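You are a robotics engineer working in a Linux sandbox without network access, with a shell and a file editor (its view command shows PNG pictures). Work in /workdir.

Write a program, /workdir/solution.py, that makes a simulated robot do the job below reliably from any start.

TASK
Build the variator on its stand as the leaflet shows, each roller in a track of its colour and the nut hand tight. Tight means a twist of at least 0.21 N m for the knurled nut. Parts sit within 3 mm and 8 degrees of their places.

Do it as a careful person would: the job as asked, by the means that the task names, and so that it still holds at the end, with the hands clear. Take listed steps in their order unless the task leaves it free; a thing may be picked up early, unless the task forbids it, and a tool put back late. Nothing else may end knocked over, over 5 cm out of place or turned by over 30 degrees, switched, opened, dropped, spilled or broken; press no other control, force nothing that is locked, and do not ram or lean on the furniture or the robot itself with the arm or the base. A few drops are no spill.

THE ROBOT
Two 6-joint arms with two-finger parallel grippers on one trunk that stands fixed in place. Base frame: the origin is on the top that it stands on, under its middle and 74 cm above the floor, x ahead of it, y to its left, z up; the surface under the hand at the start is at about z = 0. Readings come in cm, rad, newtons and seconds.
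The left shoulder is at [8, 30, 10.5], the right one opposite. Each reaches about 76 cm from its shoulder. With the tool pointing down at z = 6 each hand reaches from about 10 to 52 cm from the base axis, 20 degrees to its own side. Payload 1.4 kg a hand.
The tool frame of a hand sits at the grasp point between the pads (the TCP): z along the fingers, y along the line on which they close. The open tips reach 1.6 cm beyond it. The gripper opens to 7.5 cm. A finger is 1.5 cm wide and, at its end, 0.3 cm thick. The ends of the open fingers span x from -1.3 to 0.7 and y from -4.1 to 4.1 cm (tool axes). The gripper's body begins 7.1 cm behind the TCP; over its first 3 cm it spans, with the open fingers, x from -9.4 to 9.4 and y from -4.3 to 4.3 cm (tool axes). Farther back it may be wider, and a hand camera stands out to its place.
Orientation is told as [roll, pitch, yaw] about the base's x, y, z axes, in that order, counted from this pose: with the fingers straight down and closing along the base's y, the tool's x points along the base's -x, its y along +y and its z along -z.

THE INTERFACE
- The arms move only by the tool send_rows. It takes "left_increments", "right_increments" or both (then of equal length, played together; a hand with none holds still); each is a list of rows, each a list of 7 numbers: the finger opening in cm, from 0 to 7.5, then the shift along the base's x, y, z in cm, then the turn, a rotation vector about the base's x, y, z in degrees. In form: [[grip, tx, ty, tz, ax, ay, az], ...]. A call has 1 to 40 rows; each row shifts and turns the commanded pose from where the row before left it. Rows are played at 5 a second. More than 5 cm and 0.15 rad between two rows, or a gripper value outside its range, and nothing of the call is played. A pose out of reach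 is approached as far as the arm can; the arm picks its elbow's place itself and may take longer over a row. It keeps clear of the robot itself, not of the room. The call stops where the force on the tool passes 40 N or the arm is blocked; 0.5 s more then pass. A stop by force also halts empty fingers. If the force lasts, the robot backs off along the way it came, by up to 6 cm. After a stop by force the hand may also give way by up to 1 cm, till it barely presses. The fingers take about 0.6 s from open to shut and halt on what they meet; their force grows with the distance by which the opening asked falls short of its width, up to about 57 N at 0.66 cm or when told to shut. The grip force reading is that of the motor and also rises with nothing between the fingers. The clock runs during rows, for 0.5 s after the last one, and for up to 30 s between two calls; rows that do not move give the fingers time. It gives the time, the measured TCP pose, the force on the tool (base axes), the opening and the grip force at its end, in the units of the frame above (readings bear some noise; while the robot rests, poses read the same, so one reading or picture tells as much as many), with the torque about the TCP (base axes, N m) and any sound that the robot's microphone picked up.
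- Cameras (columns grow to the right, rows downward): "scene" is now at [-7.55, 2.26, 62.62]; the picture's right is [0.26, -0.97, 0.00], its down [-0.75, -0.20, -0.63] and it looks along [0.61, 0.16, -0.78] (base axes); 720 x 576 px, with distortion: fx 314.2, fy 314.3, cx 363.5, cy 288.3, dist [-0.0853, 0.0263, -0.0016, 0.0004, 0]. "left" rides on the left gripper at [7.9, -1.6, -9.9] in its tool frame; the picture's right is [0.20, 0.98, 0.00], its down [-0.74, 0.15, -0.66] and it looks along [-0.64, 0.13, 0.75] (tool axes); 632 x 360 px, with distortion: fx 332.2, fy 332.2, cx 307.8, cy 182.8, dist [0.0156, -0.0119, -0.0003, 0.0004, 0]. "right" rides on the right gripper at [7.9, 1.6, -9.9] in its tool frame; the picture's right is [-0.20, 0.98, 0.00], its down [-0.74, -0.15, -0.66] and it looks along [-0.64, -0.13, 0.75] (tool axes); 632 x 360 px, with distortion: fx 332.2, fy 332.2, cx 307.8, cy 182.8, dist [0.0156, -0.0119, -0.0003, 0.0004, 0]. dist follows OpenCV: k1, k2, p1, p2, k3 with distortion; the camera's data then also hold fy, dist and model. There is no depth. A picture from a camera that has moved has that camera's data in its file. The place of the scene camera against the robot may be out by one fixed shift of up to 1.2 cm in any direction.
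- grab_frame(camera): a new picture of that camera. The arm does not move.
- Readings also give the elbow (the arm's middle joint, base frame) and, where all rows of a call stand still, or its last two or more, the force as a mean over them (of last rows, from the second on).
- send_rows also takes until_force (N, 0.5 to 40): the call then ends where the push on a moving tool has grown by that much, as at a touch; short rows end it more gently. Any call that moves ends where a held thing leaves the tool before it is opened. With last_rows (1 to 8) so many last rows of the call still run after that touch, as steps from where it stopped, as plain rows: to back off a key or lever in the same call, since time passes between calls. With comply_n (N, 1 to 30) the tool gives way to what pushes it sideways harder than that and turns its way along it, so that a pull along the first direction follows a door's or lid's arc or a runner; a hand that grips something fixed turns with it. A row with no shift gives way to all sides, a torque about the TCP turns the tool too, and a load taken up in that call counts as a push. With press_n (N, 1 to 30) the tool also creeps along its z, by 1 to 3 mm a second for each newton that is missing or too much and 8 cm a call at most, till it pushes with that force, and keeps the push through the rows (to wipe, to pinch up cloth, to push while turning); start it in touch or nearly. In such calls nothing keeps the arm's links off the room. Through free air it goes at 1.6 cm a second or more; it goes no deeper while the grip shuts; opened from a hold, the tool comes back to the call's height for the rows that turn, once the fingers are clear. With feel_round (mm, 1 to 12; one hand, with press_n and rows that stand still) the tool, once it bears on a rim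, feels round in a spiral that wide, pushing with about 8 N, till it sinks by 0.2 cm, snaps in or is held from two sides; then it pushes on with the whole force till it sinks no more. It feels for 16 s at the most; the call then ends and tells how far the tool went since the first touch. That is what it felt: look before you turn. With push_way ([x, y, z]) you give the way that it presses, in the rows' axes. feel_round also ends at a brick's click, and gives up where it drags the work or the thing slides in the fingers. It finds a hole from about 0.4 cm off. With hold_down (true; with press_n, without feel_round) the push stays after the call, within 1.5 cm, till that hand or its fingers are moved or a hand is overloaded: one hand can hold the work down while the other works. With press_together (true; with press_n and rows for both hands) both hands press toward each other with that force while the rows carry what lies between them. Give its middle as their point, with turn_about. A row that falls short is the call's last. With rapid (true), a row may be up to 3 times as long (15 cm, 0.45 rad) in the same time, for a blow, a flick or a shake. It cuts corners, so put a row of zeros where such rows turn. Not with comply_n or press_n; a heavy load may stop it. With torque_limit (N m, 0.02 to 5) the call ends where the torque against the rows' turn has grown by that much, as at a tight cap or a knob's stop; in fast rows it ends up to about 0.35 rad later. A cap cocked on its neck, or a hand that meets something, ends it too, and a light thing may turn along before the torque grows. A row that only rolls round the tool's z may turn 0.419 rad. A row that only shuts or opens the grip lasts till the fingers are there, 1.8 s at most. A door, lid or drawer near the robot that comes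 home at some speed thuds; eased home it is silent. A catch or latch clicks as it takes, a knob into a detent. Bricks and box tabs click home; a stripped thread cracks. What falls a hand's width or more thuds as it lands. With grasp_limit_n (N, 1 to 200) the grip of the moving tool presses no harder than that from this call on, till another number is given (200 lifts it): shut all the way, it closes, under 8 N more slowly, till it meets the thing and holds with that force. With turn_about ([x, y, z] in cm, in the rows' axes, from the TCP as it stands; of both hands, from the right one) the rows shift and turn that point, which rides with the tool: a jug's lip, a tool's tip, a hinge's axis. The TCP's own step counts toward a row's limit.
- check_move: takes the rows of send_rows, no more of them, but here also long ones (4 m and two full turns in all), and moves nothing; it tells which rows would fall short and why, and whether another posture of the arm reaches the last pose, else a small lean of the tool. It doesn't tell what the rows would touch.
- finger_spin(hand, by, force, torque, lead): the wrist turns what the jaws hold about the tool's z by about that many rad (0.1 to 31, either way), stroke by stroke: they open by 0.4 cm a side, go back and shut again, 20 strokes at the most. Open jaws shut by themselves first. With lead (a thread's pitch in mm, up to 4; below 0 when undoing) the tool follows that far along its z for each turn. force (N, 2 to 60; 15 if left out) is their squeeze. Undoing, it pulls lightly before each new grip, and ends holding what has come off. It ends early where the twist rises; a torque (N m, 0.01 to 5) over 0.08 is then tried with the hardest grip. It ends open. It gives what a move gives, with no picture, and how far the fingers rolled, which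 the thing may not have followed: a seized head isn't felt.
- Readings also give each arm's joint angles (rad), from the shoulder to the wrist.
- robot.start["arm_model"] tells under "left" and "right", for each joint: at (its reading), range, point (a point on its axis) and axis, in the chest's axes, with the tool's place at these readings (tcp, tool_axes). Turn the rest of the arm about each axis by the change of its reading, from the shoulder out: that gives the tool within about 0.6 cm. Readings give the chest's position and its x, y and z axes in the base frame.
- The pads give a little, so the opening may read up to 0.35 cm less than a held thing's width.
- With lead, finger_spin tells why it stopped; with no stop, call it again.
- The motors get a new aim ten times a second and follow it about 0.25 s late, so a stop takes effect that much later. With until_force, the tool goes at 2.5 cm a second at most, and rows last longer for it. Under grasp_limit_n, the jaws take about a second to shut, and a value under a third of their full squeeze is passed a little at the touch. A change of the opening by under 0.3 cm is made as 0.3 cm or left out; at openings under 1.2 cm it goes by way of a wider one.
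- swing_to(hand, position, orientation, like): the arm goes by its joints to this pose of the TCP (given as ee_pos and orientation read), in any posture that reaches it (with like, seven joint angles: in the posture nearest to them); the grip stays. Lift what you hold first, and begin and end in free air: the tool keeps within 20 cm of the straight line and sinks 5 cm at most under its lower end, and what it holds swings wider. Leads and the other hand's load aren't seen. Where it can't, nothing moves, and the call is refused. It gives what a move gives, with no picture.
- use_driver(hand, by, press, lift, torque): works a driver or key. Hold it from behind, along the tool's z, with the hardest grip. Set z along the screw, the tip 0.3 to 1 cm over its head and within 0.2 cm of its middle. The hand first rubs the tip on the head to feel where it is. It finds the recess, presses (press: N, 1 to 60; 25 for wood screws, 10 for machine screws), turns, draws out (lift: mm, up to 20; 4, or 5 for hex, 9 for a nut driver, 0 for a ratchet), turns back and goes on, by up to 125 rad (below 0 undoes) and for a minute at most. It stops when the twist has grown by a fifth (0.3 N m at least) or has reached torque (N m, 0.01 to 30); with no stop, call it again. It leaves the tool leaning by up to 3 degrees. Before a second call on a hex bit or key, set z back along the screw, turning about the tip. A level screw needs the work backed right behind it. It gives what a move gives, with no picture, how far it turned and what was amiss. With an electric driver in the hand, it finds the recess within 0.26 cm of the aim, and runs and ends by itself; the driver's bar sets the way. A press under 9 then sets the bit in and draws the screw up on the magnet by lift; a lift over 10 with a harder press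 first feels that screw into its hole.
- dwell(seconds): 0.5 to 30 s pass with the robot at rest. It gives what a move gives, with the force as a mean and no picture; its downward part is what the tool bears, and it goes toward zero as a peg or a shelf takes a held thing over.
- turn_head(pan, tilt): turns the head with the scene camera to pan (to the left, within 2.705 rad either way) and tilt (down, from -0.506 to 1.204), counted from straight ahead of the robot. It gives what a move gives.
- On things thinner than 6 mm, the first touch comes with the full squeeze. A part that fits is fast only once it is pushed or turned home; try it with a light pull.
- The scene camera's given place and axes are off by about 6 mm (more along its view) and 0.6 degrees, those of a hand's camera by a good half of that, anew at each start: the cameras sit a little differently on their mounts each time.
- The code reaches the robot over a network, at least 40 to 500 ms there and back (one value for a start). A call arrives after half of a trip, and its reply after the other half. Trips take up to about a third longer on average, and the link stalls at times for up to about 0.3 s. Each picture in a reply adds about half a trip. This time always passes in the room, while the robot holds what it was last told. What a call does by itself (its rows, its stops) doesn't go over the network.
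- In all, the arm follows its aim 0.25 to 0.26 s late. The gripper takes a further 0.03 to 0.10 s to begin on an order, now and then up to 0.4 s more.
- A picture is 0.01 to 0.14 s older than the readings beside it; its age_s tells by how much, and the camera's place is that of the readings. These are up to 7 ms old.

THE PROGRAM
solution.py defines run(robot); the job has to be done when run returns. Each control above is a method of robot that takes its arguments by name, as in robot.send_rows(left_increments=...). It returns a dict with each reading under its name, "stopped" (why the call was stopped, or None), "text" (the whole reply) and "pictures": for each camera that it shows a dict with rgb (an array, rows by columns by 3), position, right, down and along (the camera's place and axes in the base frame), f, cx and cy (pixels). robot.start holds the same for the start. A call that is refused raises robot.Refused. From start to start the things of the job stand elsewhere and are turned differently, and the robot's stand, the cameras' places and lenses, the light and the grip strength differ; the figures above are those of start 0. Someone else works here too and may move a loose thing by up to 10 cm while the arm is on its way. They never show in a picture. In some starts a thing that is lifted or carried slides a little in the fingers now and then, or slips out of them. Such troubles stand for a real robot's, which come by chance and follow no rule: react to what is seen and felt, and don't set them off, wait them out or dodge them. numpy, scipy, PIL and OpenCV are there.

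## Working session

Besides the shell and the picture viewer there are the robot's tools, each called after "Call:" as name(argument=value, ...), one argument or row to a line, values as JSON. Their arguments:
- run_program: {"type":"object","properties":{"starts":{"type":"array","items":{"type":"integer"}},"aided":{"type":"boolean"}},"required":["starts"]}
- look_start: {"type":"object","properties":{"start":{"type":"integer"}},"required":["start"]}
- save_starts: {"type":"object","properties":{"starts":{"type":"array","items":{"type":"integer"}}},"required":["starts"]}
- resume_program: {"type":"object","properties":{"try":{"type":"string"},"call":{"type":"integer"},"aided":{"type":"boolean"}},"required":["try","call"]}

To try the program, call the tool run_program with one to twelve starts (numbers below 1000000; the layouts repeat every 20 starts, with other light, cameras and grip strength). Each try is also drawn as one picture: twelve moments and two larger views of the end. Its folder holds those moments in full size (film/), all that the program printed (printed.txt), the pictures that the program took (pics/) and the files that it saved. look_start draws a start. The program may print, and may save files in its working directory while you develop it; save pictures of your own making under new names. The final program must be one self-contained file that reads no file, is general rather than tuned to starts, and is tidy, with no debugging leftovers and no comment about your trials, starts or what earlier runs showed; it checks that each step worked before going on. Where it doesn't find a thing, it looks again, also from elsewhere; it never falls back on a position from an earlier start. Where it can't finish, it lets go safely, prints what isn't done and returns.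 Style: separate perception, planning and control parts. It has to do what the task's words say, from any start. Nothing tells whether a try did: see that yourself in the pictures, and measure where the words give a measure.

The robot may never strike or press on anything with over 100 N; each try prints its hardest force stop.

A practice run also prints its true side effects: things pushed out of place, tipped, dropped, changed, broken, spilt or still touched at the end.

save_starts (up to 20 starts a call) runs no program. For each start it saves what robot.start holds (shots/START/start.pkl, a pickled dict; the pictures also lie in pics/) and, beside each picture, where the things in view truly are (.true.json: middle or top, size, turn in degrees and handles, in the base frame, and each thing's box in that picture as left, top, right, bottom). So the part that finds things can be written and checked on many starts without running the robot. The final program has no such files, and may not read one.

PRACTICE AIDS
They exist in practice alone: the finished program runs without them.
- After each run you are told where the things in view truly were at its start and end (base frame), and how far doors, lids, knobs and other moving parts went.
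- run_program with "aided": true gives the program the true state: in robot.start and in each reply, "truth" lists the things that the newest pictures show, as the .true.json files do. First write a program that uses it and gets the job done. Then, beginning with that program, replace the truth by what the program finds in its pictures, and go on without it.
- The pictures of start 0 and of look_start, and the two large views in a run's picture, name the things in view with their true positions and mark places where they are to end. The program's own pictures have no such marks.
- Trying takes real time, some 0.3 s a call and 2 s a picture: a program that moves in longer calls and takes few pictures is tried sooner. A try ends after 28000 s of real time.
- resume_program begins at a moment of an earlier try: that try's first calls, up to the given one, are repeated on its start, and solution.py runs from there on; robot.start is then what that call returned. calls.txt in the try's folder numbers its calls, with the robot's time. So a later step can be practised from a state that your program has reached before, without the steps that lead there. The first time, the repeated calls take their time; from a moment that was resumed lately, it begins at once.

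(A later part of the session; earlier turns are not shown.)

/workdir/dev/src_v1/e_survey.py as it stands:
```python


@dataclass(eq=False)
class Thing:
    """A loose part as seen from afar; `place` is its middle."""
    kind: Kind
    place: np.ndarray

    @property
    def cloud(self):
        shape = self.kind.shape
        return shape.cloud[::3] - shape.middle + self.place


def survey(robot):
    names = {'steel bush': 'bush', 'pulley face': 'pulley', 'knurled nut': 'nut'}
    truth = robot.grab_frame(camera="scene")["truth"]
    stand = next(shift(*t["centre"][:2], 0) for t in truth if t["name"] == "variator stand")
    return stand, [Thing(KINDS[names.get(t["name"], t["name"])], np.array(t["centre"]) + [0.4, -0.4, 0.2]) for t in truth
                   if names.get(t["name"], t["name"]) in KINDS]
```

```bash
cd /workdir/dev; cat src/b_shapes.py
```

```text
# ======================================================================================
# Shapes of the parts and of the gripper
# ======================================================================================

SKIN = 0.03  # solids are this much smaller than their edges, which so stay in sight


def arc(radius, z, spacing, start=0.0, end=2 * pi):
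    """Points and tangents along a level arc."""
    count = max(2, round(radius * (end - start) / spacing))
    a = start + (np.arange(count) + 0.5) / count * (end - start)
    return np.c_[radius * np.cos(a), radius * np.sin(a), z + 0 * a, -np.sin(a), np.cos(a), 0 * a]


def chain(corners, spacing):
    """Points and tangents along straight edges."""
    rows = []
    corners = np.array(corners, float)
    for a, b in zip(corners, corners[1:]):
        count = max(1, round(norm(b - a) / spacing))
        rows += [np.r_[a + (k + 0.5) / count * (b - a), (b - a) / norm(b - a)] for k in range(count)]
    return np.array(rows)


def mirrored(*edges):
    edges = np.vstack(edges)
    return np.vstack([edges, edges * [1, -1, 1, 1, -1, 1]])


def turned(rotation, edges):
    return np.c_[apply(rotation, edges[:, :3]), apply(rotation, edges[:, 3:])]


def repeated(edges, count, start=0.0):
    return np.vstack([turned(spin(start + a), edges) for a in angles(count)])


def sector(points, count, start=0.0):
    """Distance along and beside the nearest of `count` spokes."""
    x, y = points[..., 0], points[..., 1]
    a = wrap(np.arctan2(y, x) - start, 2 * pi / count)
    radius = np.hypot(x, y)
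    return radius * np.cos(a), np.abs(radius * np.sin(a))


def within(values, low, high):
    return (values > low + SKIN) & (values < high - SKIN)


def tube(points, inner, outer, bottom, top):
    radius = np.hypot(points[..., 0], points[..., 1])
    return within(radius, inner, outer) & within(points[..., 2], bottom, top)


@dataclass
class Colour:
    """Red against green and yellow against blue, as log ratios; lightness is counted from the mat's."""
    tint: tuple
    width: float
    darkest: float = -9.0
    lightest: float = 9.0

    def likeness(self, colours):
        off = ((colours[..., :2] - np.float32(self.tint)) ** 2).sum(-1) / self.width ** 2
        beyond = np.clip(colours[..., 2], self.darkest, self.lightest) - colours[..., 2]
        return np.exp(-off / 2 - (beyond / 0.15) ** 2)


MAT, WOOD = Colour((-0.25, 0.03), 0.08), Colour((0.16, 0.37), 0.07)
RED, BLUE = Colour((0.85, 0.5), 0.25), Colour((-0.31, -0.7), 0.25)
BRASS, GOLD = Colour((0.12, 0.61), 0.09), Colour((0.25, 1.1), 0.22)
SLATE, STEEL = Colour((-0.04, -0.09), 0.06), Colour((0.02, 0.08), 0.1, lightest=0.4)
WHITE = Colour((0.03, 0.1), 0.1, darkest=0.35)


class Shape:
    """A part as sharp edges, round walls (radius, bottom, top) and a test for its inside.

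    These three are given with the round walls about z; `frame` turns them into the part's axes.
    """

    def __init__(self, colour, edges, walls, solid, frame=np.eye(4)):
        self.colour, self.edges, self.walls, self.solid, self.frame = colour, np.vstack(edges), walls, solid, frame
        rings = [arc(radius, z, 0.3) for radius, bottom, top in walls for z in np.arange(top, bottom, -0.4)]
        self.cloud = apply(frame, np.vstack([self.edges] + rings)[:, :3])
        self.middle = np.array([0, 0, (self.cloud[:, 2].min() + self.cloud[:, 2].max()) / 2])
        self.radius = norm(self.cloud - self.middle, axis=1).max()
        lattice = self.middle + self.radius * np.array(list(product(np.linspace(-1, 1, 20), repeat=3)))
        flesh = apply(frame, lattice[solid(lattice)])
        self.flesh = flesh[::len(flesh) // 90 + 1]

    def outline(self, eye):
        """The edges together with the outlines of the round walls as seen from `eye`."""
        eye = apply(self.frame.T, eye)
        rows = [self.edges]
        for (radius, bottom, top), side in product(self.walls, (1, -1)):
            a = heading(eye) + side * np.arccos(min(radius / (norm(eye[:2]) + 1e-9), 1))
            x, y = radius * np.cos(a), radius * np.sin(a)
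            rows.append(chain([(x, y, bottom), (x, y, top)], 0.2))
        return turned(self.frame, np.vstack(rows))

    def hides(self, points, eye):
        """Which of the points lie behind this shape."""
        ways = eye - points
        ways /= norm(ways, axis=1)[:, None]
        nearest = np.einsum("ij,ij->i", self.middle - points, ways)
        half = self.radius ** 2 - norm(self.middle - points, axis=1) ** 2 + nearest ** 2
        met = np.flatnonzero(half > 0)
        first = np.maximum(nearest[met] - np.sqrt(half[met]), 0.15)
        along = first[:, None] + np.arange(0, 2 * self.radius, 0.09)
        hidden = np.zeros(len(points), bool)
        hidden[met] = self.solid(apply(self.frame.T, points[met, None] + along[..., None] * ways[met, None])).any(1)
        return hidden


def stand_shape():
    def solid(p):
        return (tube(p, -1, 7.5, 0, 1.7) | tube(p, -1, 7.1, 0, 2.14) | tube(p, -1, 1.83, 0, 3.0)
                | tube(p, -1, 0.72, 0, 8.2) | tube(p, -1, 0.58, 0, 9.15))
    edges = [arc(7.5, 1.7, 0.55), arc(7.1, 2.14, 0.55), arc(1.83, 3.0, 0.25), arc(0.49, 9.25, 0.15)]
    return Shape(SLATE, edges, [(0.72, 3.1, 8.0), (0.61, 8.4, 9.1)], solid)


def bush_shape():
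    edges = [arc(1.14, 4.0, 0.2), arc(0.78, 3.95, 0.2), arc(1.19, 0.03, 0.2)]
    return Shape(STEEL, edges, [(1.2, 0.1, 3.9)], lambda p: tube(p, 0.78, 1.19, 0, 3.95))


def pulley_shape():
    """Ribs at 0, 120 and 240 degrees; tracks at 30 degrees and every 60 from there."""
    def solid(p):
        along, beside = sector(p, 3)
        out, across = sector(p, 6, pi / 6)
        return (tube(p, 1.2, 5.62, 0.6, 1.04) | tube(p, 4.89, 5.2, 0.6, 3.44) | tube(p, 1.2, 1.7, 0, 2.76)
                | within(along, 4.05, 5.11) & within(beside, -1, 0.19) & within(p[..., 2], 1, 4.9)
                | within(out, 1.6, 4.9) & within(across, 0.8, 1.04) & within(p[..., 2], 1, 2.21))
    rib = mirrored(chain([(4.05, 0.19, 3.5), (4.05, 0.19, 4.9), (5.11, 0.19, 4.9), (5.11, 0.19, 3.5)], 0.28))
    track = mirrored(chain([(2.1, 0.8, 2.21), (4.6, 0.8, 2.21)], 0.4),
                     chain([(2.1, 1.04, 2.21), (4.6, 1.04, 2.21)], 0.4),
                     chain([(4.12, 0, 1.66), (4.12, 0.75, 1.66)], 0.4),
                     chain([(4.87, 0, 2.43), (4.87, 0.75, 2.43)], 0.4))
    edges = [arc(5.64, 1.04, 0.6), arc(5.2, 3.44, 0.45), arc(4.89, 3.44, 0.45), arc(1.7, 2.76, 0.3),
             arc(1.2, 2.76, 0.3), repeated(rib, 3), repeated(track, 6, pi / 6)]
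    return Shape(STEEL, edges, [], solid)


def plate_shape():
    """Notches at 0, 120 and 240 degrees, each in a level land between the sloping ramps."""
    def solid(p):
        along, beside = sector(p, 3)
        ramp = np.interp(np.hypot(along, beside), [1.8, 4.65], [1.6, 0.34])
        top = np.maximum(ramp, 1.6 - 2.2 * np.maximum(beside - 1.05, 0))
        notch = (along > 3.44) & (beside < 0.7)
        return tube(p, 0.735, 1.38, 1.4, 2.6) | tube(p, 0.735, 4.58, top - 0.35, top) & ~notch
    notch = mirrored(chain([(3.48, 0, 1.61), (3.48, 0.66, 1.61), (4.55, 0.66, 1.61)], 0.17))
    rim = arc(4.65, 0.34, 0.25, 0.42, 2 * pi / 3 - 0.42)
    edges = [arc(1.38, 2.6, 0.22), arc(0.735, 2.55, 0.18), arc(1.38, 1.61, 0.28),
             repeated(notch, 3), repeated(rim, 3)]
    return Shape(BRASS, edges, [(1.38, 1.75, 2.55)], solid)


def roller_shape(colour):
    """Its axis is y, and its origin its middle."""
    edges = [arc(r, z, 0.2) for r in (0.95, 0.73, 0.436) for z in (-0.75, 0.75)]
    return Shape(colour, edges, [(1.0, -0.65, 0.65)], lambda p: tube(p, -1, 0.97, -0.75, 0.75), turn(pi / 2, 0, 0))


def slide_shape():
    """A head on a narrower stem; the slot opens toward +x."""
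    def solid(p):
        x, y, z = p[..., 0], np.abs(p[..., 1]), p[..., 2]
        body = within(y, -1, 0.64) & within(z, 0, 1.5) | within(y, -1, 0.95) & within(z, 0.62, 1.5)
        return within(x, -0.6, 0.6) & body & ~((y < 0.232 + SKIN) & (x > -0.175 - SKIN))
    edges = [chain([(-0.6, 0, z), (-0.6, y, z), (0.6, y, z), (0.6, 0.232, z), (-0.175, 0.232, z),
                    (-0.175, 0, z)], 0.18) for y, z in ((0.95, 1.5), (0.64, 0))]
    edges += [chain([(x, 0.95, 1.5), (x, 0.95, 0.62), (x, 0.64, 0.62), (x, 0.64, 0)], 0.18) for x in (-0.6, 0.6)]
    edges += [chain([(-0.6, 0.95, 0.62), (0.6, 0.95, 0.62)], 0.18), chain([(0.6, 0.232, 0), (0.6, 0.232, 1.5)], 0.18)]
    return Shape(WHITE, [mirrored(*edges)], [], solid)


def nut_shape():
    edges = [arc(1.55, 1.5, 0.22), arc(0.63, 1.47, 0.16), arc(1.57, 0.3, 0.22)]
    return Shape(GOLD, edges, [(1.6, 0.4, 1.4)], lambda p: tube(p, 0.63, 1.57, 0.3, 1.47))


STAND, BUSH, PULLEY, PLATE = stand_shape(), bush_shape(), pulley_shape(), plate_shape()
ROLLERS = RED_ROLLER, BLUE_ROLLER = roller_shape(RED), roller_shape(BLUE)
SLIDE, NUT = slide_shape(), nut_shape()

FINGERTIP = np.array([0, 0, 1.55])
FINGER_BACK = [(0.55, 0.01, 1.5), (0.55, 0.28, 1.5), (0.56, 0.75, -1.2), (0.56, 2.38, -5.08)]
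FINGER_BLADE = [(0.55, 0.01, 1.5), (-0.58, 0.03, 1.55), (-1.83, 0.03, 0.12), (-3.23, 0.13, -1.4), (-5.2, 0.26, -3.6)]
# Sections through a finger: z, the far x (the near one is 0.58), the inner and the outer y.
FINGER_SECTIONS = [(1.55, -0.6, 0, 0.28), (-1.2, -3.1, 0.1, 0.75), (-5.1, -6.7, 0.3, 2.4), (-7.1, -8.6, 0.3, 2.7)]
PALM = np.array(list(product((-9.4, 9.4), (-4.4, 4.4), (-7.1, -16))), float)


class Gripper:
    """The fingers at one opening and the body behind them, as convex pieces in the tool frame."""

    def __init__(self, opening):
        self.opening = opening
        rings = [np.array([(x, y + opening / 2, z) for x in (far, 0.58) for y in (inner, outer)])
                 for z, far, inner, outer in FINGER_SECTIONS]
        pieces = [np.vstack(pair) * [1, side, 1] for pair in zip(rings, rings[1:]) for side in (1, -1)] + [PALM]
        self.corners = np.vstack(pieces)
        self.faces = [np.unique(ConvexHull(p).equations.round(4), axis=0) for p in pieces]

    def clearance(self, points):
        """Roughly the least distance to the points; below 0 where one is inside."""
        return min(((points @ f[:, :3].T + f[:, 3]).max(1).min(initial=9) for f in self.faces))

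    def hides(self, points, eye, margin=0.06):
        hidden = np.zeros(len(points), bool)
        ways = eye - points
        points = points + 0.25 * ways / norm(ways, axis=1)[:, None]
        for faces in self.faces[:-1]:
            here = points @ faces[:, :3].T + faces[:, 3] - margin
            there = faces[:, :3] @ eye + faces[:, 3] - margin
            cut = here / (here - there + 1e-12)
            enter = np.where(here > 0, np.where(there > 0, 2, cut), 0).max(1)
            hidden |= enter < np.where(there > 0, cut, 1).min(1)
        return hidden

    def outline(self, eye):
        rows = []
        for side in (1, -1):
            edges = [chain(FINGER_BACK[:2], 0.09), chain(FINGER_BACK[1:], 0.2)]
            if self.opening / 2 - side * eye[1] > 0.6:
                edges.append(chain(FINGER_BLADE, 0.28))
            rows.append((np.vstack(edges) + [0, self.opening / 2, 0, 0, 0, 0]) * [1, side, 1, 1, side, 1])
        return np.vstack(rows)


@dataclass(eq=False)
class Kind:
    """How a kind of part may lie about and how it is held. Upright, its z points up."""
    name: str
    shape: Shape
    width: float  # between the fingers
    floor: float  # the height on the part down to which the fingers reach
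    headings: np.ndarray  # of the gripper in the part's frame; at 0 it closes along y
    attitudes: list  # the ways in which it may be found lying


def tilted(tilts, count):
    return [spin(a) @ turn(0, radians(tilt), 0) @ spin(-a) for tilt in tilts for a in angles(count)]


def attitudes(rests, yaws):
    return [spin(a) @ rest for rest in rests for a in yaws]


LEVEL = [np.eye(4)]
ON_EACH_FACE = LEVEL + tilted([90], 4) + [turn(pi, 0, 0)]
KINDS = {kind.name: kind for kind in (
    Kind("bush", BUSH, 2.4, 2.0, angles(12), LEVEL + tilted([90], 24) + tilted([180], 1)),
    Kind("pulley", PULLEY, 3.4, 2.05, angles(6) + pi / 3,
         [t @ spin(a) for t in LEVEL + tilted([7], 6) + tilted([14], 10) for a in angles(12, 2 * pi / 3)]),
    Kind("red roller", RED_ROLLER, 1.5, 0.25, angles(2), attitudes(LEVEL, angles(12, pi)) + [turn(pi / 2, 0, 0)]),
    Kind("blue roller", BLUE_ROLLER, 1.5, 0.25, angles(2), attitudes(LEVEL, angles(12, pi)) + [turn(pi / 2, 0, 0)]),
    Kind("ramp plate", PLATE, 2.76, 1.75, angles(12),
         [t @ spin(a) for t in LEVEL + tilted([9], 8) for a in angles(12, 2 * pi / 3)]),
    Kind("slide piece", SLIDE, 1.9, 0.75, angles(2), attitudes(ON_EACH_FACE, angles(24))),
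    Kind("nut", NUT, 3.2, 0.45, angles(12), LEVEL + tilted([15, 30, 45], 10) + tilted([90], 24)),
)}
```

```bash
cd /workdir/dev; cat src/c_fitting.py src/d_sighting.py
```

```text
# ======================================================================================
# Perception: fitting a shape to the edges in pictures
# ======================================================================================

WAYS = 8  # edge directions that the coarse search tells apart


class Picture:
    """An undistorted picture with its camera's pose and what stands in the way of the view."""

    def __init__(self, data):
        self.focal = np.array([data["f"], data.get("fy", data["f"])], float)
        self.centre = np.array([data["cx"], data["cy"]], float)
        lens = np.array([[self.focal[0], 0, self.centre[0]], [0, self.focal[1], self.centre[1]], [0, 0, 1]])
        self.rgb = cv2.undistort(np.ascontiguousarray(data["rgb"]), lens, np.array(data.get("dist", [0] * 5), float))
        axes = Rotation.from_matrix(np.c_[data["right"], data["down"], data["along"]]).as_matrix()
        self.pose = pose_of(axes, data["position"])
        self.screens = []  # (shape, pose) of the things that may hide a part
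        log = np.log(cv2.GaussianBlur(self.rgb.astype(np.float32), (0, 0), 0.6) + 20)
        red, green, blue = cv2.split(log)
        channels = cv2.merge([log.mean(2), 2 * (red - green), 0.75 * (red + green) - 1.5 * blue])
        self.slopes = [cv2.Scharr(channels, -1, *way, scale=1 / 32) for way in ((1, 0), (0, 1))]
        self.colours = self._colours()

    def _colours(self):
        """The tint and lightness of each pixel, balanced on the green mat."""
        red, green, blue = cv2.split(np.log(cv2.GaussianBlur(self.rgb.astype(np.float32), (0, 0), 0.6) + 8))
        colours = cv2.merge([red - green, (red + green) / 2 - blue, (red + green + blue) / 3])
        mat = colours[(colours[..., 0] < -0.13) & (np.abs(colours[..., 1]) < 0.25) & (colours[..., 2] > 3.3)]
        if len(mat) < 1500:
            return colours - np.float32([0, 0, np.percentile(colours[..., 2], 70) - 0.4])
        return colours - np.float32(np.median(mat, 0) - [*MAT.tint, 0])

    def project(self, points):
        local = apply(inv(self.pose), points)
        return local[..., :2] / np.maximum(local[..., 2:], 0.1) * self.focal + self.centre

    def shows(self, pixels, border=3):
        size = np.array(self.rgb.shape[1::-1])
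        return ((pixels >= border) & (pixels < size - 1 - border)).all(-1)

    def on_level(self, pixels, height):
        """Where the rays through the pixels meet the level plane at this height."""
        flat = (np.asarray(pixels) - self.centre) / self.focal
        rays = np.concatenate([flat, np.ones_like(flat[..., :1])], -1) @ self.pose[:3, :3].T
        return self.pose[:3, 3] + rays * (height - self.pose[2, 3]) / np.minimum(rays[..., 2:], -1e-3)

    def sample(self, image, pixels):
        pixels = np.asarray(pixels, np.float32)
        return cv2.remap(image, pixels[..., 0], pixels[..., 1], cv2.INTER_LINEAR)

    @staticmethod
    def _contrast(slopes, normals):
        across = ((slopes[0] * normals[..., :1] + slopes[1] * normals[..., 1:]) ** 2).sum(-1)
        strength = np.sqrt(across) * (across / ((slopes[0] ** 2 + slopes[1] ** 2).sum(-1) + 1e-9)) ** 2
        return strength / (strength + 0.04)

    def contrast(self, pixels, normals):
        """From 0 to 1: how clear an edge with this normal is at these pixels."""
        return self._contrast([self.sample(s, pixels) for s in self.slopes], normals)

    def contrast_maps(self, slack):
        """For each edge direction, the best contrast within `slack` pixels, less what is usual there."""
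        disc = cv2.getStructuringElement(cv2.MORPH_ELLIPSE, (2 * slack + 1,) * 2)
        maps = [cv2.dilate(self._contrast(self.slopes, np.float32([np.cos(a), np.sin(a)])), disc)
                for a in angles(WAYS, pi)]
        return np.array([m - 0.5 * cv2.GaussianBlur(m, (0, 0), 4 * slack + 2) for m in maps])

    def in_sight(self, points, more_screens=()):
        """The indices of the points that are in the picture and not hidden."""
        keep = np.flatnonzero(self.shows(self.project(points)))
        for screen, place in [*self.screens, *more_screens]:
            keep = keep[~screen.hides(apply(inv(place), points[keep]), apply(inv(place), self.pose[:3, 3]))]
        return keep

    def colours_at(self, points):
        keep = self.in_sight(points)
        return self.sample(self.colours, self.project(points[keep])[None])[0] if len(keep) else np.zeros((0, 3))

    def edges_of(self, shape, pose):
        """The shape's edge points that are in sight, with their pixels and normals."""
        edges = shape.outline(apply(inv(pose), self.pose[:3, 3]))
        points = apply(pose, edges[:, :3])
        pixels = self.project(points)
        ways = self.project(apply(pose, edges[:, :3] + 0.01 * edges[:, 3:])) - pixels
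        keep = self.in_sight(points, [(shape, pose)] * isinstance(shape, Shape))
        normals = np.c_[-ways[:, 1], ways[:, 0]] / (norm(ways, axis=1)[:, None] + 1e-12)
        return points[keep], pixels[keep], normals[keep]

    def match(self, pixels, normals, window):
        """The distance to the likeliest edge along each normal, and that edge's contrast."""
        offsets = np.arange(-window, window + 0.01, 0.2)
        profile = self.contrast(pixels[:, None] + offsets[:, None] * normals[:, None], normals[:, None])
        peaks = np.zeros_like(profile)
        peaks[:, 1:-1] = (profile[:, 1:-1] >= profile[:, :-2]) & (profile[:, 1:-1] > profile[:, 2:])
        best = (profile * peaks * np.exp(-(offsets / window) ** 2)).argmax(1)
        return offsets[best], (profile * peaks)[np.arange(len(best)), best]


@dataclass
class Fit:
    pose: np.ndarray
    score: float


def spread(across, height, tilt, yaw, axes=np.eye(3)):
    """Weights for a step away from an expected pose, given how far it may be off (cm, degrees)."""
    return spread_by_axis([across, across, height], [tilt, tilt, yaw], axes)


def spread_by_axis(shifts, turns, axes):
    root = np.diag(1 / np.r_[shifts, radians(turns)]) @ np.kron(np.eye(2), axes.T)
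    return root.T @ root


def support(pictures, shape, pose):
    """From 0 to 1: how well the pictures bear out the shape at this pose."""
    total, count = 0.0, 8
    for picture in pictures:
        _, pixels, normals = picture.edges_of(shape, pose)
        if len(pixels):
            distance, contrast = picture.match(pixels, normals, 2)
            total, count = total + (contrast * np.exp(-(distance / 1.3) ** 2)).sum(), count + len(pixels)
    return total / count * (colour_match(pictures, shape, pose) if isinstance(shape, Shape) else 1)


def colour_match(pictures, shape, pose):
    """From 0.3 to 1: how far the pictures have the shape's colour within its outline."""
    colours = np.vstack([picture.colours_at(apply(pose, shape.flesh)) for picture in pictures])
    return min(1.0, 0.3 + 1.4 * (shape.colour.likeness(colours).sum() + 1) / (len(colours) + 2))


def refine(pictures, shape, pose, weights, expected=None, windows=(4, 3, 2, 2)):
    """Moves the shape till its edges lie on those of the pictures; `weights` tie it to `expected`."""
    expected = pose if expected is None else expected
    middle = getattr(shape, "middle", np.zeros(3))
    for window in windows:
        rows = []
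        for picture in pictures:
            points, pixels, normals = picture.edges_of(shape, pose)
            if len(points):
                local = apply(inv(picture.pose), points)
                slope = normals * picture.focal / local[:, 2:]
                slope = np.c_[slope, -(slope * local[:, :2]).sum(1) / local[:, 2]] @ picture.pose[:3, :3].T
                rows.append(np.c_[slope, np.cross(points - apply(pose, middle), slope),
                                  np.c_[picture.match(pixels, normals, window)]])
        if not rows:
            return Fit(pose, 0.0)
        rows = np.vstack(rows)
        jacobian, distance, contrast = rows[:, :6], rows[:, 6], rows[:, 7]
        pull, step = weights @ step_between(pose, expected, middle), np.zeros(6)
        for _ in range(5):
            trust = contrast / (1 + ((distance - jacobian @ step) * 4 / window) ** 2)
            step = np.linalg.solve(jacobian.T * trust @ jacobian + weights, jacobian.T @ (trust * distance) + pull)
        pose = moved(pose, step, middle)
    return Fit(pose, support(pictures, shape, pose))


def search(pictures, shape, guesses, shifts, step, weights, keep=6):
    """Tries each guess at each shift (`step` cm apart), refines the best and returns them, best first."""
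    picture = pictures[-1]
    scale = picture.focal[0] / norm(guesses[0][:3, 3] - picture.pose[:3, 3])
    slack = max(1, round(0.5 * step * scale))
    maps = picture.contrast_maps(slack)
    maps[:, [0, -1]] = maps[:, :, [0, -1]] = 0
    last = np.array(picture.rgb.shape[1::-1]) - 1
    local_shifts = np.float32(shifts @ picture.pose[:3, :3])
    found = []
    for guess in guesses:
        points, _, normals = picture.edges_of(shape, guess)
        if len(points) < 8:
            continue
        every = len(points) // 160 + 1
        local = np.float32(apply(inv(picture.pose), points[::every])) + local_shifts[:, None]
        u, v = (np.clip(local[..., k] / local[..., 2] * np.float32(picture.focal[k]) + np.float32(picture.centre[k] + 0.5),
                        0, last[k]).astype(np.int32) for k in (0, 1))
        way = np.round(heading(normals[::every].T) / pi * WAYS).astype(int) % WAYS
        scores = maps[way, v, u].sum(1) / (len(way) + 8)
        found.append(Fit(shift(shifts[scores.argmax()]) @ guess, scores.max()))
    found.sort(key=lambda fit: -fit.score)
    windows = (2 * slack + 2, slack + 2, 3, 2, 2)
    fits = [refine(pictures, shape, fit.pose, weights, windows=windows) for fit in found[:keep]]
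    return sorted(fits, key=lambda fit: -fit.score) or [Fit(guesses[0], 0.0)]


# ======================================================================================
# Perception: what the hand cameras show
# ======================================================================================

def sight_fingers(pictures, mount):
    """The camera's true pose in the tool frame, from the outlines of the fingers."""
    for picture in pictures:
        picture.pose, picture.screens = mount, []
    shifts = np.vstack([grid(1.0, 0.1, mount[:3, :2].T) + depth * mount[:3, 2] for depth in np.arange(-1.5, 1.6, 0.3)])
    fit = search(pictures, pictures[-1].gripper, [np.eye(4)], shifts, 0.1, spread(0.4, 0.4, 0.2, 0.2))[0]
    return Fit(inv(fit.pose) @ mount, fit.score)


def sight_stand(picture, expected, reach):
    """The stand in one picture, whose own pose may be off by up to `reach`."""
    guesses = [expected @ t for t in LEVEL + (tilted([4], 6) if reach > 1 else [])]
    shifts = np.vstack([grid(reach, reach / 8) + height * UP for height in np.linspace(-reach, reach, 5) * 0.7])
    return search([picture], STAND, guesses, shifts, reach / 8, spread(3, 3, 6, 1), keep=4)[0]


def upright(kind, pose):
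    """Of the poses that look the same, the one with z most nearly up."""
    if kind.shape in ROLLERS:
        return pose @ turn(0, np.arctan2(pose[2, 0], pose[2, 2]), 0)
    if kind.shape is BUSH and pose[2, 2] < 0:
        return pose @ shift(BUSH.middle) @ turn(pi, 0, 0) @ shift(-BUSH.middle)
    return pose


def sight_loose(pictures, kind, place, reach=2.0):
    """A loose part whose middle is near `place`, however it lies."""
    shape = kind.shape
    guesses = [shift(place) @ attitude @ shift(-shape.middle) for attitude in kind.attitudes]
    step = 0.3 if shape.radius > 3 else 0.15
    fit = search(pictures, shape, guesses, grid(reach, step), step, spread(1.5, 0.8, 6, 15), keep=12)[0]
    return Fit(upright(kind, fit.pose), fit.score)


def sight_again(pictures, shape, expected, weights, reach=0.5):
    """A thing that should be within `reach` of where it was seen before."""
    found = search(pictures, shape, [expected], grid(reach, 0.1), 0.1, weights)[0]
    return max(found, refine(pictures, shape, expected, weights), key=lambda fit: fit.score)


def sight_held(picture, shape, grip):
    """The pose in the tool frame of the part between the fingers; it may have slid or swung."""
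    tool = picture.tool
    expected, axes = tool @ grip, tool[:3, :3]
    weights = spread_by_axis([0.2, 0.03, 0.15], [0.7, 5, 1], axes)
    stayed = refine([picture], shape, expected, weights)
    pads = apply(inv(grip), FINGERTIP - [0, 0, 0.4])
    swings = [0] if shape in ROLLERS else radians(range(-32, 33, 8))
    guesses = [moved(expected, np.r_[0, 0, 0, swing * axes[:, 1]], pads) for swing in swings]
    slid = search([picture], shape, guesses, grid(1.0, 0.1, axes.T[[0, 2]]), 0.1, weights, keep=4)[0]
    fit = slid if slid.score > stayed.score + 0.04 else stayed
    return Fit(inv(tool) @ fit.pose, fit.score)


def centred(held, planned, middle):
    """Where a part that lay at `held` in the tool frame ends up once the fingers have shut on it."""
    step = step_between(planned, held, middle)
    return moved(planned, step * [1, 0, 1, 0, 1, 0], middle)
```

```bash
cd /workdir/dev; cat src/e_survey.py src/f_armmodel.py src/g_planning.py
```

```text
# ======================================================================================
# Perception: the table from afar
# ======================================================================================

BOARD_TOP = 0.9
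BENCH = 50  # the things of this job lie no farther than this to either side of the stand


@dataclass(eq=False)
class Lead:
    """A patch in a picture that may be a loose part; `place` would be its middle."""
    kind: Kind
    place: np.ndarray
    strength: float

    @property
    def cloud(self):
        return self.kind.shape.cloud[::3] - self.kind.shape.middle + self.place


def disc(radius):
    return cv2.getStructuringElement(cv2.MORPH_ELLIPSE, (2 * round(radius * TopView.SCALE) + 1,) * 2)


class TopView:
    """A picture laid flat on a level plane, as if taken from straight above."""

    SCALE = 5  # pixels to the cm

    def __init__(self, picture, ground=BOARD_TOP):
        x, y = np.mgrid[9:62:1 / self.SCALE, -62:66:1 / self.SCALE]
        self.picture, self.ground = picture, ground
        self.points = np.dstack([x, y, 0 * x + ground])
        self.pixels = picture.project(self.points)
        self.seen = picture.shows(self.pixels)
        self.colours = picture.sample(picture.colours, self.pixels)
        self.uprights = self._uprights()

    def likeness(self, colour):
        return np.float32(colour.likeness(self.colours) * self.seen)

    def _uprights(self):
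        """The leaflets and walls: large white regions that reach the back of the table."""
        white = cv2.morphologyEx(np.uint8(self.likeness(WHITE) > 0.3), cv2.MORPH_OPEN, disc(0.8))
        mask = np.zeros_like(white)
        for contour in cv2.findContours(white, cv2.RETR_EXTERNAL, cv2.CHAIN_APPROX_SIMPLE)[0]:
            if cv2.contourArea(contour) > 30 * self.SCALE ** 2 and contour[..., 1].max() > 0.95 * len(white):
                cv2.fillConvexPoly(mask, cv2.convexHull(contour), 1)
        return mask

    def fences(self):
        """Points on the leaflets and walls, which rise from the rims of their regions and lean back."""
        rim = self.points[cv2.dilate(self.uprights, disc(0.2)) > self.uprights][::4]
        return np.vstack([rim + [0.2 * z - 0.3, 0, z] for z in np.arange(0, 26, 1.5)])

    def patches(self, colour, radius, height, count):
        """The round patches of this colour as (strength, place at this height), the clearest first."""
        likeness = self.likeness(colour)
        inner, gap, outer = (np.float32(disc(r)) for r in (radius, 1.3 * radius, 1.3 * radius + 0.8))
        inside, near, far = (cv2.filter2D(likeness, -1, kernel) for kernel in (inner, gap, outer))
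        strength = inside / inner.sum() - (far - near) / (outer.sum() - gap.sum())
        strength[(self.uprights > 0) | (strength < cv2.dilate(strength, disc(max(radius, 1.2))))] = 0
        peaks = np.argwhere(strength > 0.1)
        peaks = peaks[np.argsort(-strength[tuple(peaks.T)])][:count]
        return [(strength[i, j], self.picture.on_level(self.pixels[i, j], height)) for i, j in peaks]

    def stand(self):
        """The stand's pose, or None."""
        fits = [search([self.picture], STAND, [shift(*place[:2], 0)], grid(3, 0.25), 0.25,
                       spread(3, 0.01, 0.01, 1))[0] for _, place in self.patches(SLATE, 7.2, 2.0, 3)]
        best = max(fits, key=lambda fit: fit.score, default=Fit(None, 0.0))
        return shift(*best.pose[:2, 3], 0) if best.score > 0.25 else None

    def leads(self, kind, stand):
        """Where parts of this kind may lie, the likeliest first."""
        shape = kind.shape
        radius = 0.92 * norm(shape.cloud[:, :2], axis=1).max() if shape.radius > 1.5 else 0.9
        found = self.patches(shape.colour, radius, self.ground + shape.middle[2] - shape.cloud[:, 2].min(), 30)
        return [Lead(kind, place, strength) for strength, place in found
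                if abs(place[1] - stand[1, 3]) < BENCH and len(self.picture.in_sight(place[None]))]

    def free_spots(self):
        """Places with plain mat or plain board all round them."""
        light = cv2.GaussianBlur(self.colours[..., 2], (0, 0), 1)
        plain = cv2.morphologyEx(light, cv2.MORPH_GRADIENT, disc(0.4)) < 0.22
        spots = []
        for colour, height in ((MAT, 0.0), (WOOD, BOARD_TOP)):
            free = cv2.erode(np.uint8(plain & (self.likeness(colour) > 0.3)), disc(3.0)) > 0
            spots += [np.r_[point[:2], height] for point in self.points[::10, ::10][free[::10, ::10]]]
        return spots


# ======================================================================================
# Planning: the arm's kinematics and their calibration
# ======================================================================================

DOWN = pose_of(np.diag([-1.0, 1.0, -1.0]))  # the tool pointing down, its camera on the -x side
MOVING = [0, 1, 3, 4, 5, 6]  # of the seven joint readings


class ArmModel:
    """Turns joint readings into tool poses, both as the robot reads them and as they truly are."""

    # Errors: joint zeros (6), sag of the joints under load (6), the base (5), the hand (6).
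    USUAL = np.r_[np.zeros(9), radians([0.6, 0.6]), np.zeros(12)]
    DOUBT = np.r_[radians([1.2] + [2.3] * 5), radians([0.01] + [0.5] * 4 + [0.1]),
                  [1.2, 1.2, 0.3], radians([0.8, 0.8]), [0.07] * 3, radians([0.25] * 3)]

    def __init__(self, start, side):
        model, chest = start["arm_model"][side], np.array(start["chest position"])
        self.axes = np.array(model["axis"], float)[MOVING]
        self.axes /= norm(self.axes, axis=1)[:, None]
        self.points = np.array(model["point"])[MOVING] + chest
        self.zero, self.limits = np.array(model["at"])[MOVING], np.array(model["range"])[MOVING]
        self.home = pose_of(Rotation.from_matrix(np.transpose(model["tool_axes"])).as_matrix(), model["tcp"] + chest)
        self.base = self.points[0] * [1, 1, 0]
        self.errors = self.USUAL.copy()

    def _chain(self, joints):
        """The tool poses, and each joint's axis and a point on it, for rows of joint angles."""
        total = np.tile(np.eye(4), (len(joints), 1, 1))
        axes, points = [], []
        for axis, point, angle in zip(self.axes, self.points, (joints - self.zero).T):
            axes.append(total[:, :3, :3] @ axis)
            points.append(total[:, :3, :3] @ point + total[:, :3, 3])
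            link = np.tile(np.eye(4), (len(joints), 1, 1))
            link[:, :3, :3] = Rotation.from_rotvec(angle[:, None] * axis).as_matrix()
            link[:, :3, 3] = point - link[:, :3, :3] @ point
            total = total @ link
        return total @ self.home, np.stack(axes, 1), np.stack(points, 1)

    def read_poses(self, joints):
        return self._chain(np.atleast_2d(joints))[0]

    def true_poses(self, joints):
        joints, errors = np.atleast_2d(joints), self.errors
        poses, axes, points = self._chain(joints)
        weight = poses[:, :3, 3] - 12 * poses[:, :3, 2]
        load = (np.cross(weight[:, None] - points, -UP) * axes).sum(-1) / 30
        base = moved(np.eye(4), np.r_[errors[12:17], 0], self.base)
        return base @ self._chain(joints + errors[:6] + errors[6:12] * load)[0] @ moved(np.eye(4), errors[17:])

    def solve(self, goals, guess=None, poses_of=None):
        """Joint readings for these true poses, and how far (rad) each stays within the arm's limits."""
        goals, poses_of = np.reshape(goals, (-1, 4, 4)), poses_of or self.true_poses
        joints = self._guess(goals) if guess is None else np.tile(guess, (len(goals), 1))
        todo = np.arange(len(goals))
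        for _ in range(16):
            poses = poses_of(joints[todo])
            rotation = Rotation.from_matrix(goals[todo, :3, :3] @ poses[:, :3, :3].transpose(0, 2, 1))
            miss = np.c_[goals[todo, :3, 3] - poses[:, :3, 3], rotation.as_rotvec()]
            off = norm(miss, axis=1) > 3e-4
            todo, miss = todo[off], miss[off]
            if not len(todo):
                break
            poses, axes, points = self._chain(joints[todo])
            rows = np.concatenate([np.cross(axes, poses[:, None, :3, 3] - points), axes], -1)
            step = np.linalg.solve(rows @ rows.transpose(0, 2, 1) + 1e-6 * np.eye(6), rows @ miss[..., None])[..., 0]
            joints[todo] += step / np.maximum(1, np.abs(step).max(1, keepdims=True) / 0.5)
        room = np.minimum(joints - self.limits[:, 0], self.limits[:, 1] - joints).min(1)
        room = np.minimum(room, joints[:, 2] - 0.45)
        room[todo] = -1
        return joints, room

    def _guess(self, goals):
        wrists = goals[:, :3, 3] - 16.6 * goals[:, :3, 2] - 4.4 * goals[:, :3, 0] - self.base
        joints = np.tile([0, 0.2, 1.8, 1.2, pi / 2, 0], (len(goals), 1))
        joints[:, 0] = heading(wrists.T) * np.sign(self.axes[0, 2])
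        change = self.read_poses(joints)[:, :3, :3].transpose(0, 2, 1) @ goals[:, :3, :3]
        roll = np.arctan2(change[:, 1, 0] - change[:, 0, 1], change[:, 0, 0] + change[:, 1, 1])
        joints[:, 5] = roll * np.sign(self.axes[5] @ self.home[:3, 2])
        return joints

    def calibrate(self, joints, seen, stand):
        """Fits the errors so that the stand, seen at these poses in the tool frame, is upright at `stand`."""
        def misses(scaled):
            self.errors = self.USUAL + scaled * self.DOUBT
            stands = self.true_poses(joints) @ seen
            return np.r_[((stands @ np.r_[STAND.middle, 1])[:, :3] - apply(stand, STAND.middle)).ravel() / 0.06,
                         stands[:, :2, 2].ravel() / radians(0.25)]
        scaled = (self.errors - self.USUAL) / self.DOUBT
        scaled = least_squares(lambda x: np.r_[np.arcsinh(misses(x)), x], scaled).x
        return np.abs(misses(scaled)).max()


# ======================================================================================
# Planning: viewpoints, routes and grips
# ======================================================================================

CRUISE = 10.6  # what the hand carries passes over the shaft at this height
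ROOM = 0.04  # the joints keep this far from their limits
LEANS = radians([-10, 0, 8, 15, 22, 29, 36])


def lowest(poses, opening, load=None):
    """The height of the lowest point of the hand and its load at each pose."""
    points = Gripper(opening).corners
    if load:
        points = np.vstack([points, apply(load[1], np.vstack([load[0].cloud, np.zeros(3)]))])
    poses = np.reshape(poses, (-1, 4, 4))
    return (poses[:, 2, :3] @ points.T).min(1) + poses[:, 2, 3]


def clearance(pose, gripper, obstacles):
    near = apply(inv(pose), obstacles)
    return gripper.clearance(near[norm(near + 7 * UP, axis=1) < 16])


def viewpoint(model, target, sight, obstacles, height, roll=0.0, lean=0.15, sway=0.0):
    """A tool pose that has `target` at `sight` in the tool frame, or farther off so as to stay above `height`."""
    way = spin(heading(target - model.base))
    poses = np.array([shift(target) @ way @ turn(sway, 0, 0) @ turn(0, -lean - more, 0) @ spin(roll) @ DOWN
                      @ shift(-np.array(sight) - back * UP)
                      for more in radians(np.arange(0, 50, 5)) for back in range(7)])
    for pose in poses[(model.solve(poses)[1] > ROOM) & (lowest(poses, OPEN) > height)]:
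        if clearance(pose, Gripper(OPEN), obstacles) > 1.0:
            return pose
    return None


def climb(model, joints, opening, load, height):
    """Joint rows that lift the hand and its load to `height`, leaning outward where the wrist needs it."""
    pose = model.true_poses(joints)[0]
    outward = np.cross(pose[:3, 3] - model.base, UP)
    rows, lean, rise = [joints], 0.0, 0.0
    while (missing := height - lowest(model.true_poses(rows[-1]), opening, load)[0]) > 0.05 and rise < 25:
        rise += min(missing + 0.05, 1.6)
        leans = lean + radians(np.arange(0, 12, 1.5))
        found, room = model.solve([moved(pose, np.r_[0, 0, rise, a * outward / norm(outward)], FINGERTIP)
                                   for a in leans], rows[-1])
        best = np.minimum(room, ROOM).argmax()
        rows.append(found[best])
        lean = leans[best]
    return rows


def sweep(model, start, end):
    """Joint rows from `start` to `end`, eased at both ends and short enough to be played."""
    count = 1
    while True:
        ease = np.linspace(0, 1, count + 1)
        rows = start + (end - start) * (ease - 0.08 * np.sin(2 * pi * ease))[:, None]
        poses = model.read_poses(rows)
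        steps = np.array([step_between(a, b) for a, b in zip(poses, poses[1:])])
        excess = max(norm(steps[:, :3], axis=1).max() / 3.5, norm(steps[:, 3:], axis=1).max() / 0.125)
        if excess <= 1:
            return list(rows[1:])
        count = max(count + 1, int(count * excess))


def route(model, start, end, opening, load, obstacles):
    """Joint rows from `start` to `end`: straight there if that is near and free, else over everything."""
    direct = sweep(model, start, end)
    poses = model.true_poses(np.array([start] + direct))
    heights, gripper = lowest(poses, opening, load), Gripper(opening)
    if not load and norm(poses[-1, :2, 3] - poses[0, :2, 3]) < 6 and heights.min() > min(heights[[0, -1]]) - 0.3:
        if all(clearance(pose, gripper, obstacles) > 0.7 for pose in poses[1:-1]):
            return direct
    for height in CRUISE + np.arange(0, 6, 1.0):
        up, down = (climb(model, joints, opening, load, height) for joints in (start, end))
        over = sweep(model, up[-1], down[-1])
        if lowest(model.true_poses(np.array(over)), opening, load).min() > CRUISE - 0.2:
            break
    rows = up + [down[-1]] + down[-2::-1]
    return [row for a, b in zip(rows, rows[1:]) for row in sweep(model, a, b)]


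def holding(tip, way, lean):
    """The tool pose with its fingertips at `tip`, heading `way` and leaning about the closing line."""
    return shift(tip) @ spin(way) @ turn(0, -lean, 0) @ DOWN @ shift(-FINGERTIP)


def grips_on(kind):
    """Tool poses on the upright part, in its frame, each with what it costs."""
    leans = [0.0] if kind.shape is NUT else LEANS
    ways = list(product(kind.headings, leans))
    poses = [holding((kind.floor + 0.57 * abs(np.sin(lean))) * UP, way, lean) for way, lean in ways]
    return np.array(poses), np.array([((lean - 0.25) / 0.45) ** 2 for _, lean in ways])


def strain(model, poses, rise):
    """What it costs to take each pose and to go `rise` straight up from it; infinite if out of reach."""
    shape = np.shape(poses)[:-2]
    joints, room = model.solve(poses)
    room = np.minimum(room, model.solve(shift(0, 0, rise) @ np.reshape(poses, (-1, 4, 4)))[1])
    cost = 0.06 / np.maximum(room, ROOM) + 0.25 * joints[:, 5] ** 2 + 2 * (joints[:, 4] - pi / 2) ** 2
    return np.where(room > ROOM, cost, np.inf).reshape(shape)


def crowding(pose, opening, obstacles, least):
    """What it costs that things are near the hand at this pose; infinite if nearer than `least`."""
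    gap = clearance(shift(0, 0, 0.25) @ pose, Gripper(opening), obstacles)
    return np.inf if gap < least else 2 * max(0.0, 0.8 - gap)


@dataclass
class Transfer:
    """One hand takes a part with the tool at `grip` (in the part's frame) and brings it to `goal`."""
    side: str
    grip: np.ndarray
    goal: np.ndarray
    cost: float
    final: bool = True


def cheapest(costs, extra):
    """The index and cost of the cheapest entry once the slow `extra(*index)`, never below 0, is added."""
    best, least = None, np.inf
    for flat in np.argsort(costs, axis=None)[:300]:
        index = np.unravel_index(flat, costs.shape)
        if costs[index] >= least:
            break
        if (cost := costs[index] + extra(*index)) < least:
            best, least = index, cost
    return best, least


def plan_seating(models, kind, pose, seats, rise, obstacles):
    """The best way to bring the part from `pose` straight to one of its seats, or None."""
    grips, costs = grips_on(kind)
    plans = []
    for side, model in models.items():
        taking = costs + strain(model, pose @ grips, 1.8)
        able = np.flatnonzero(np.isfinite(taking))
        if not len(able):
            continue
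        table = taking[able, None] + strain(model, np.array(seats)[None] @ grips[able, None], rise)
        index, cost = cheapest(table, lambda g, s: crowding(pose @ grips[able[g]], kind.width + 1.0, obstacles, 0.15)
                               + crowding(seats[s] @ grips[able[g]], kind.width + 0.3, obstacles, 0.05))
        if index:
            plans.append(Transfer(side, grips[able[index[0]]], seats[index[1]], cost))
    return min(plans, key=lambda plan: plan.cost, default=None)
```

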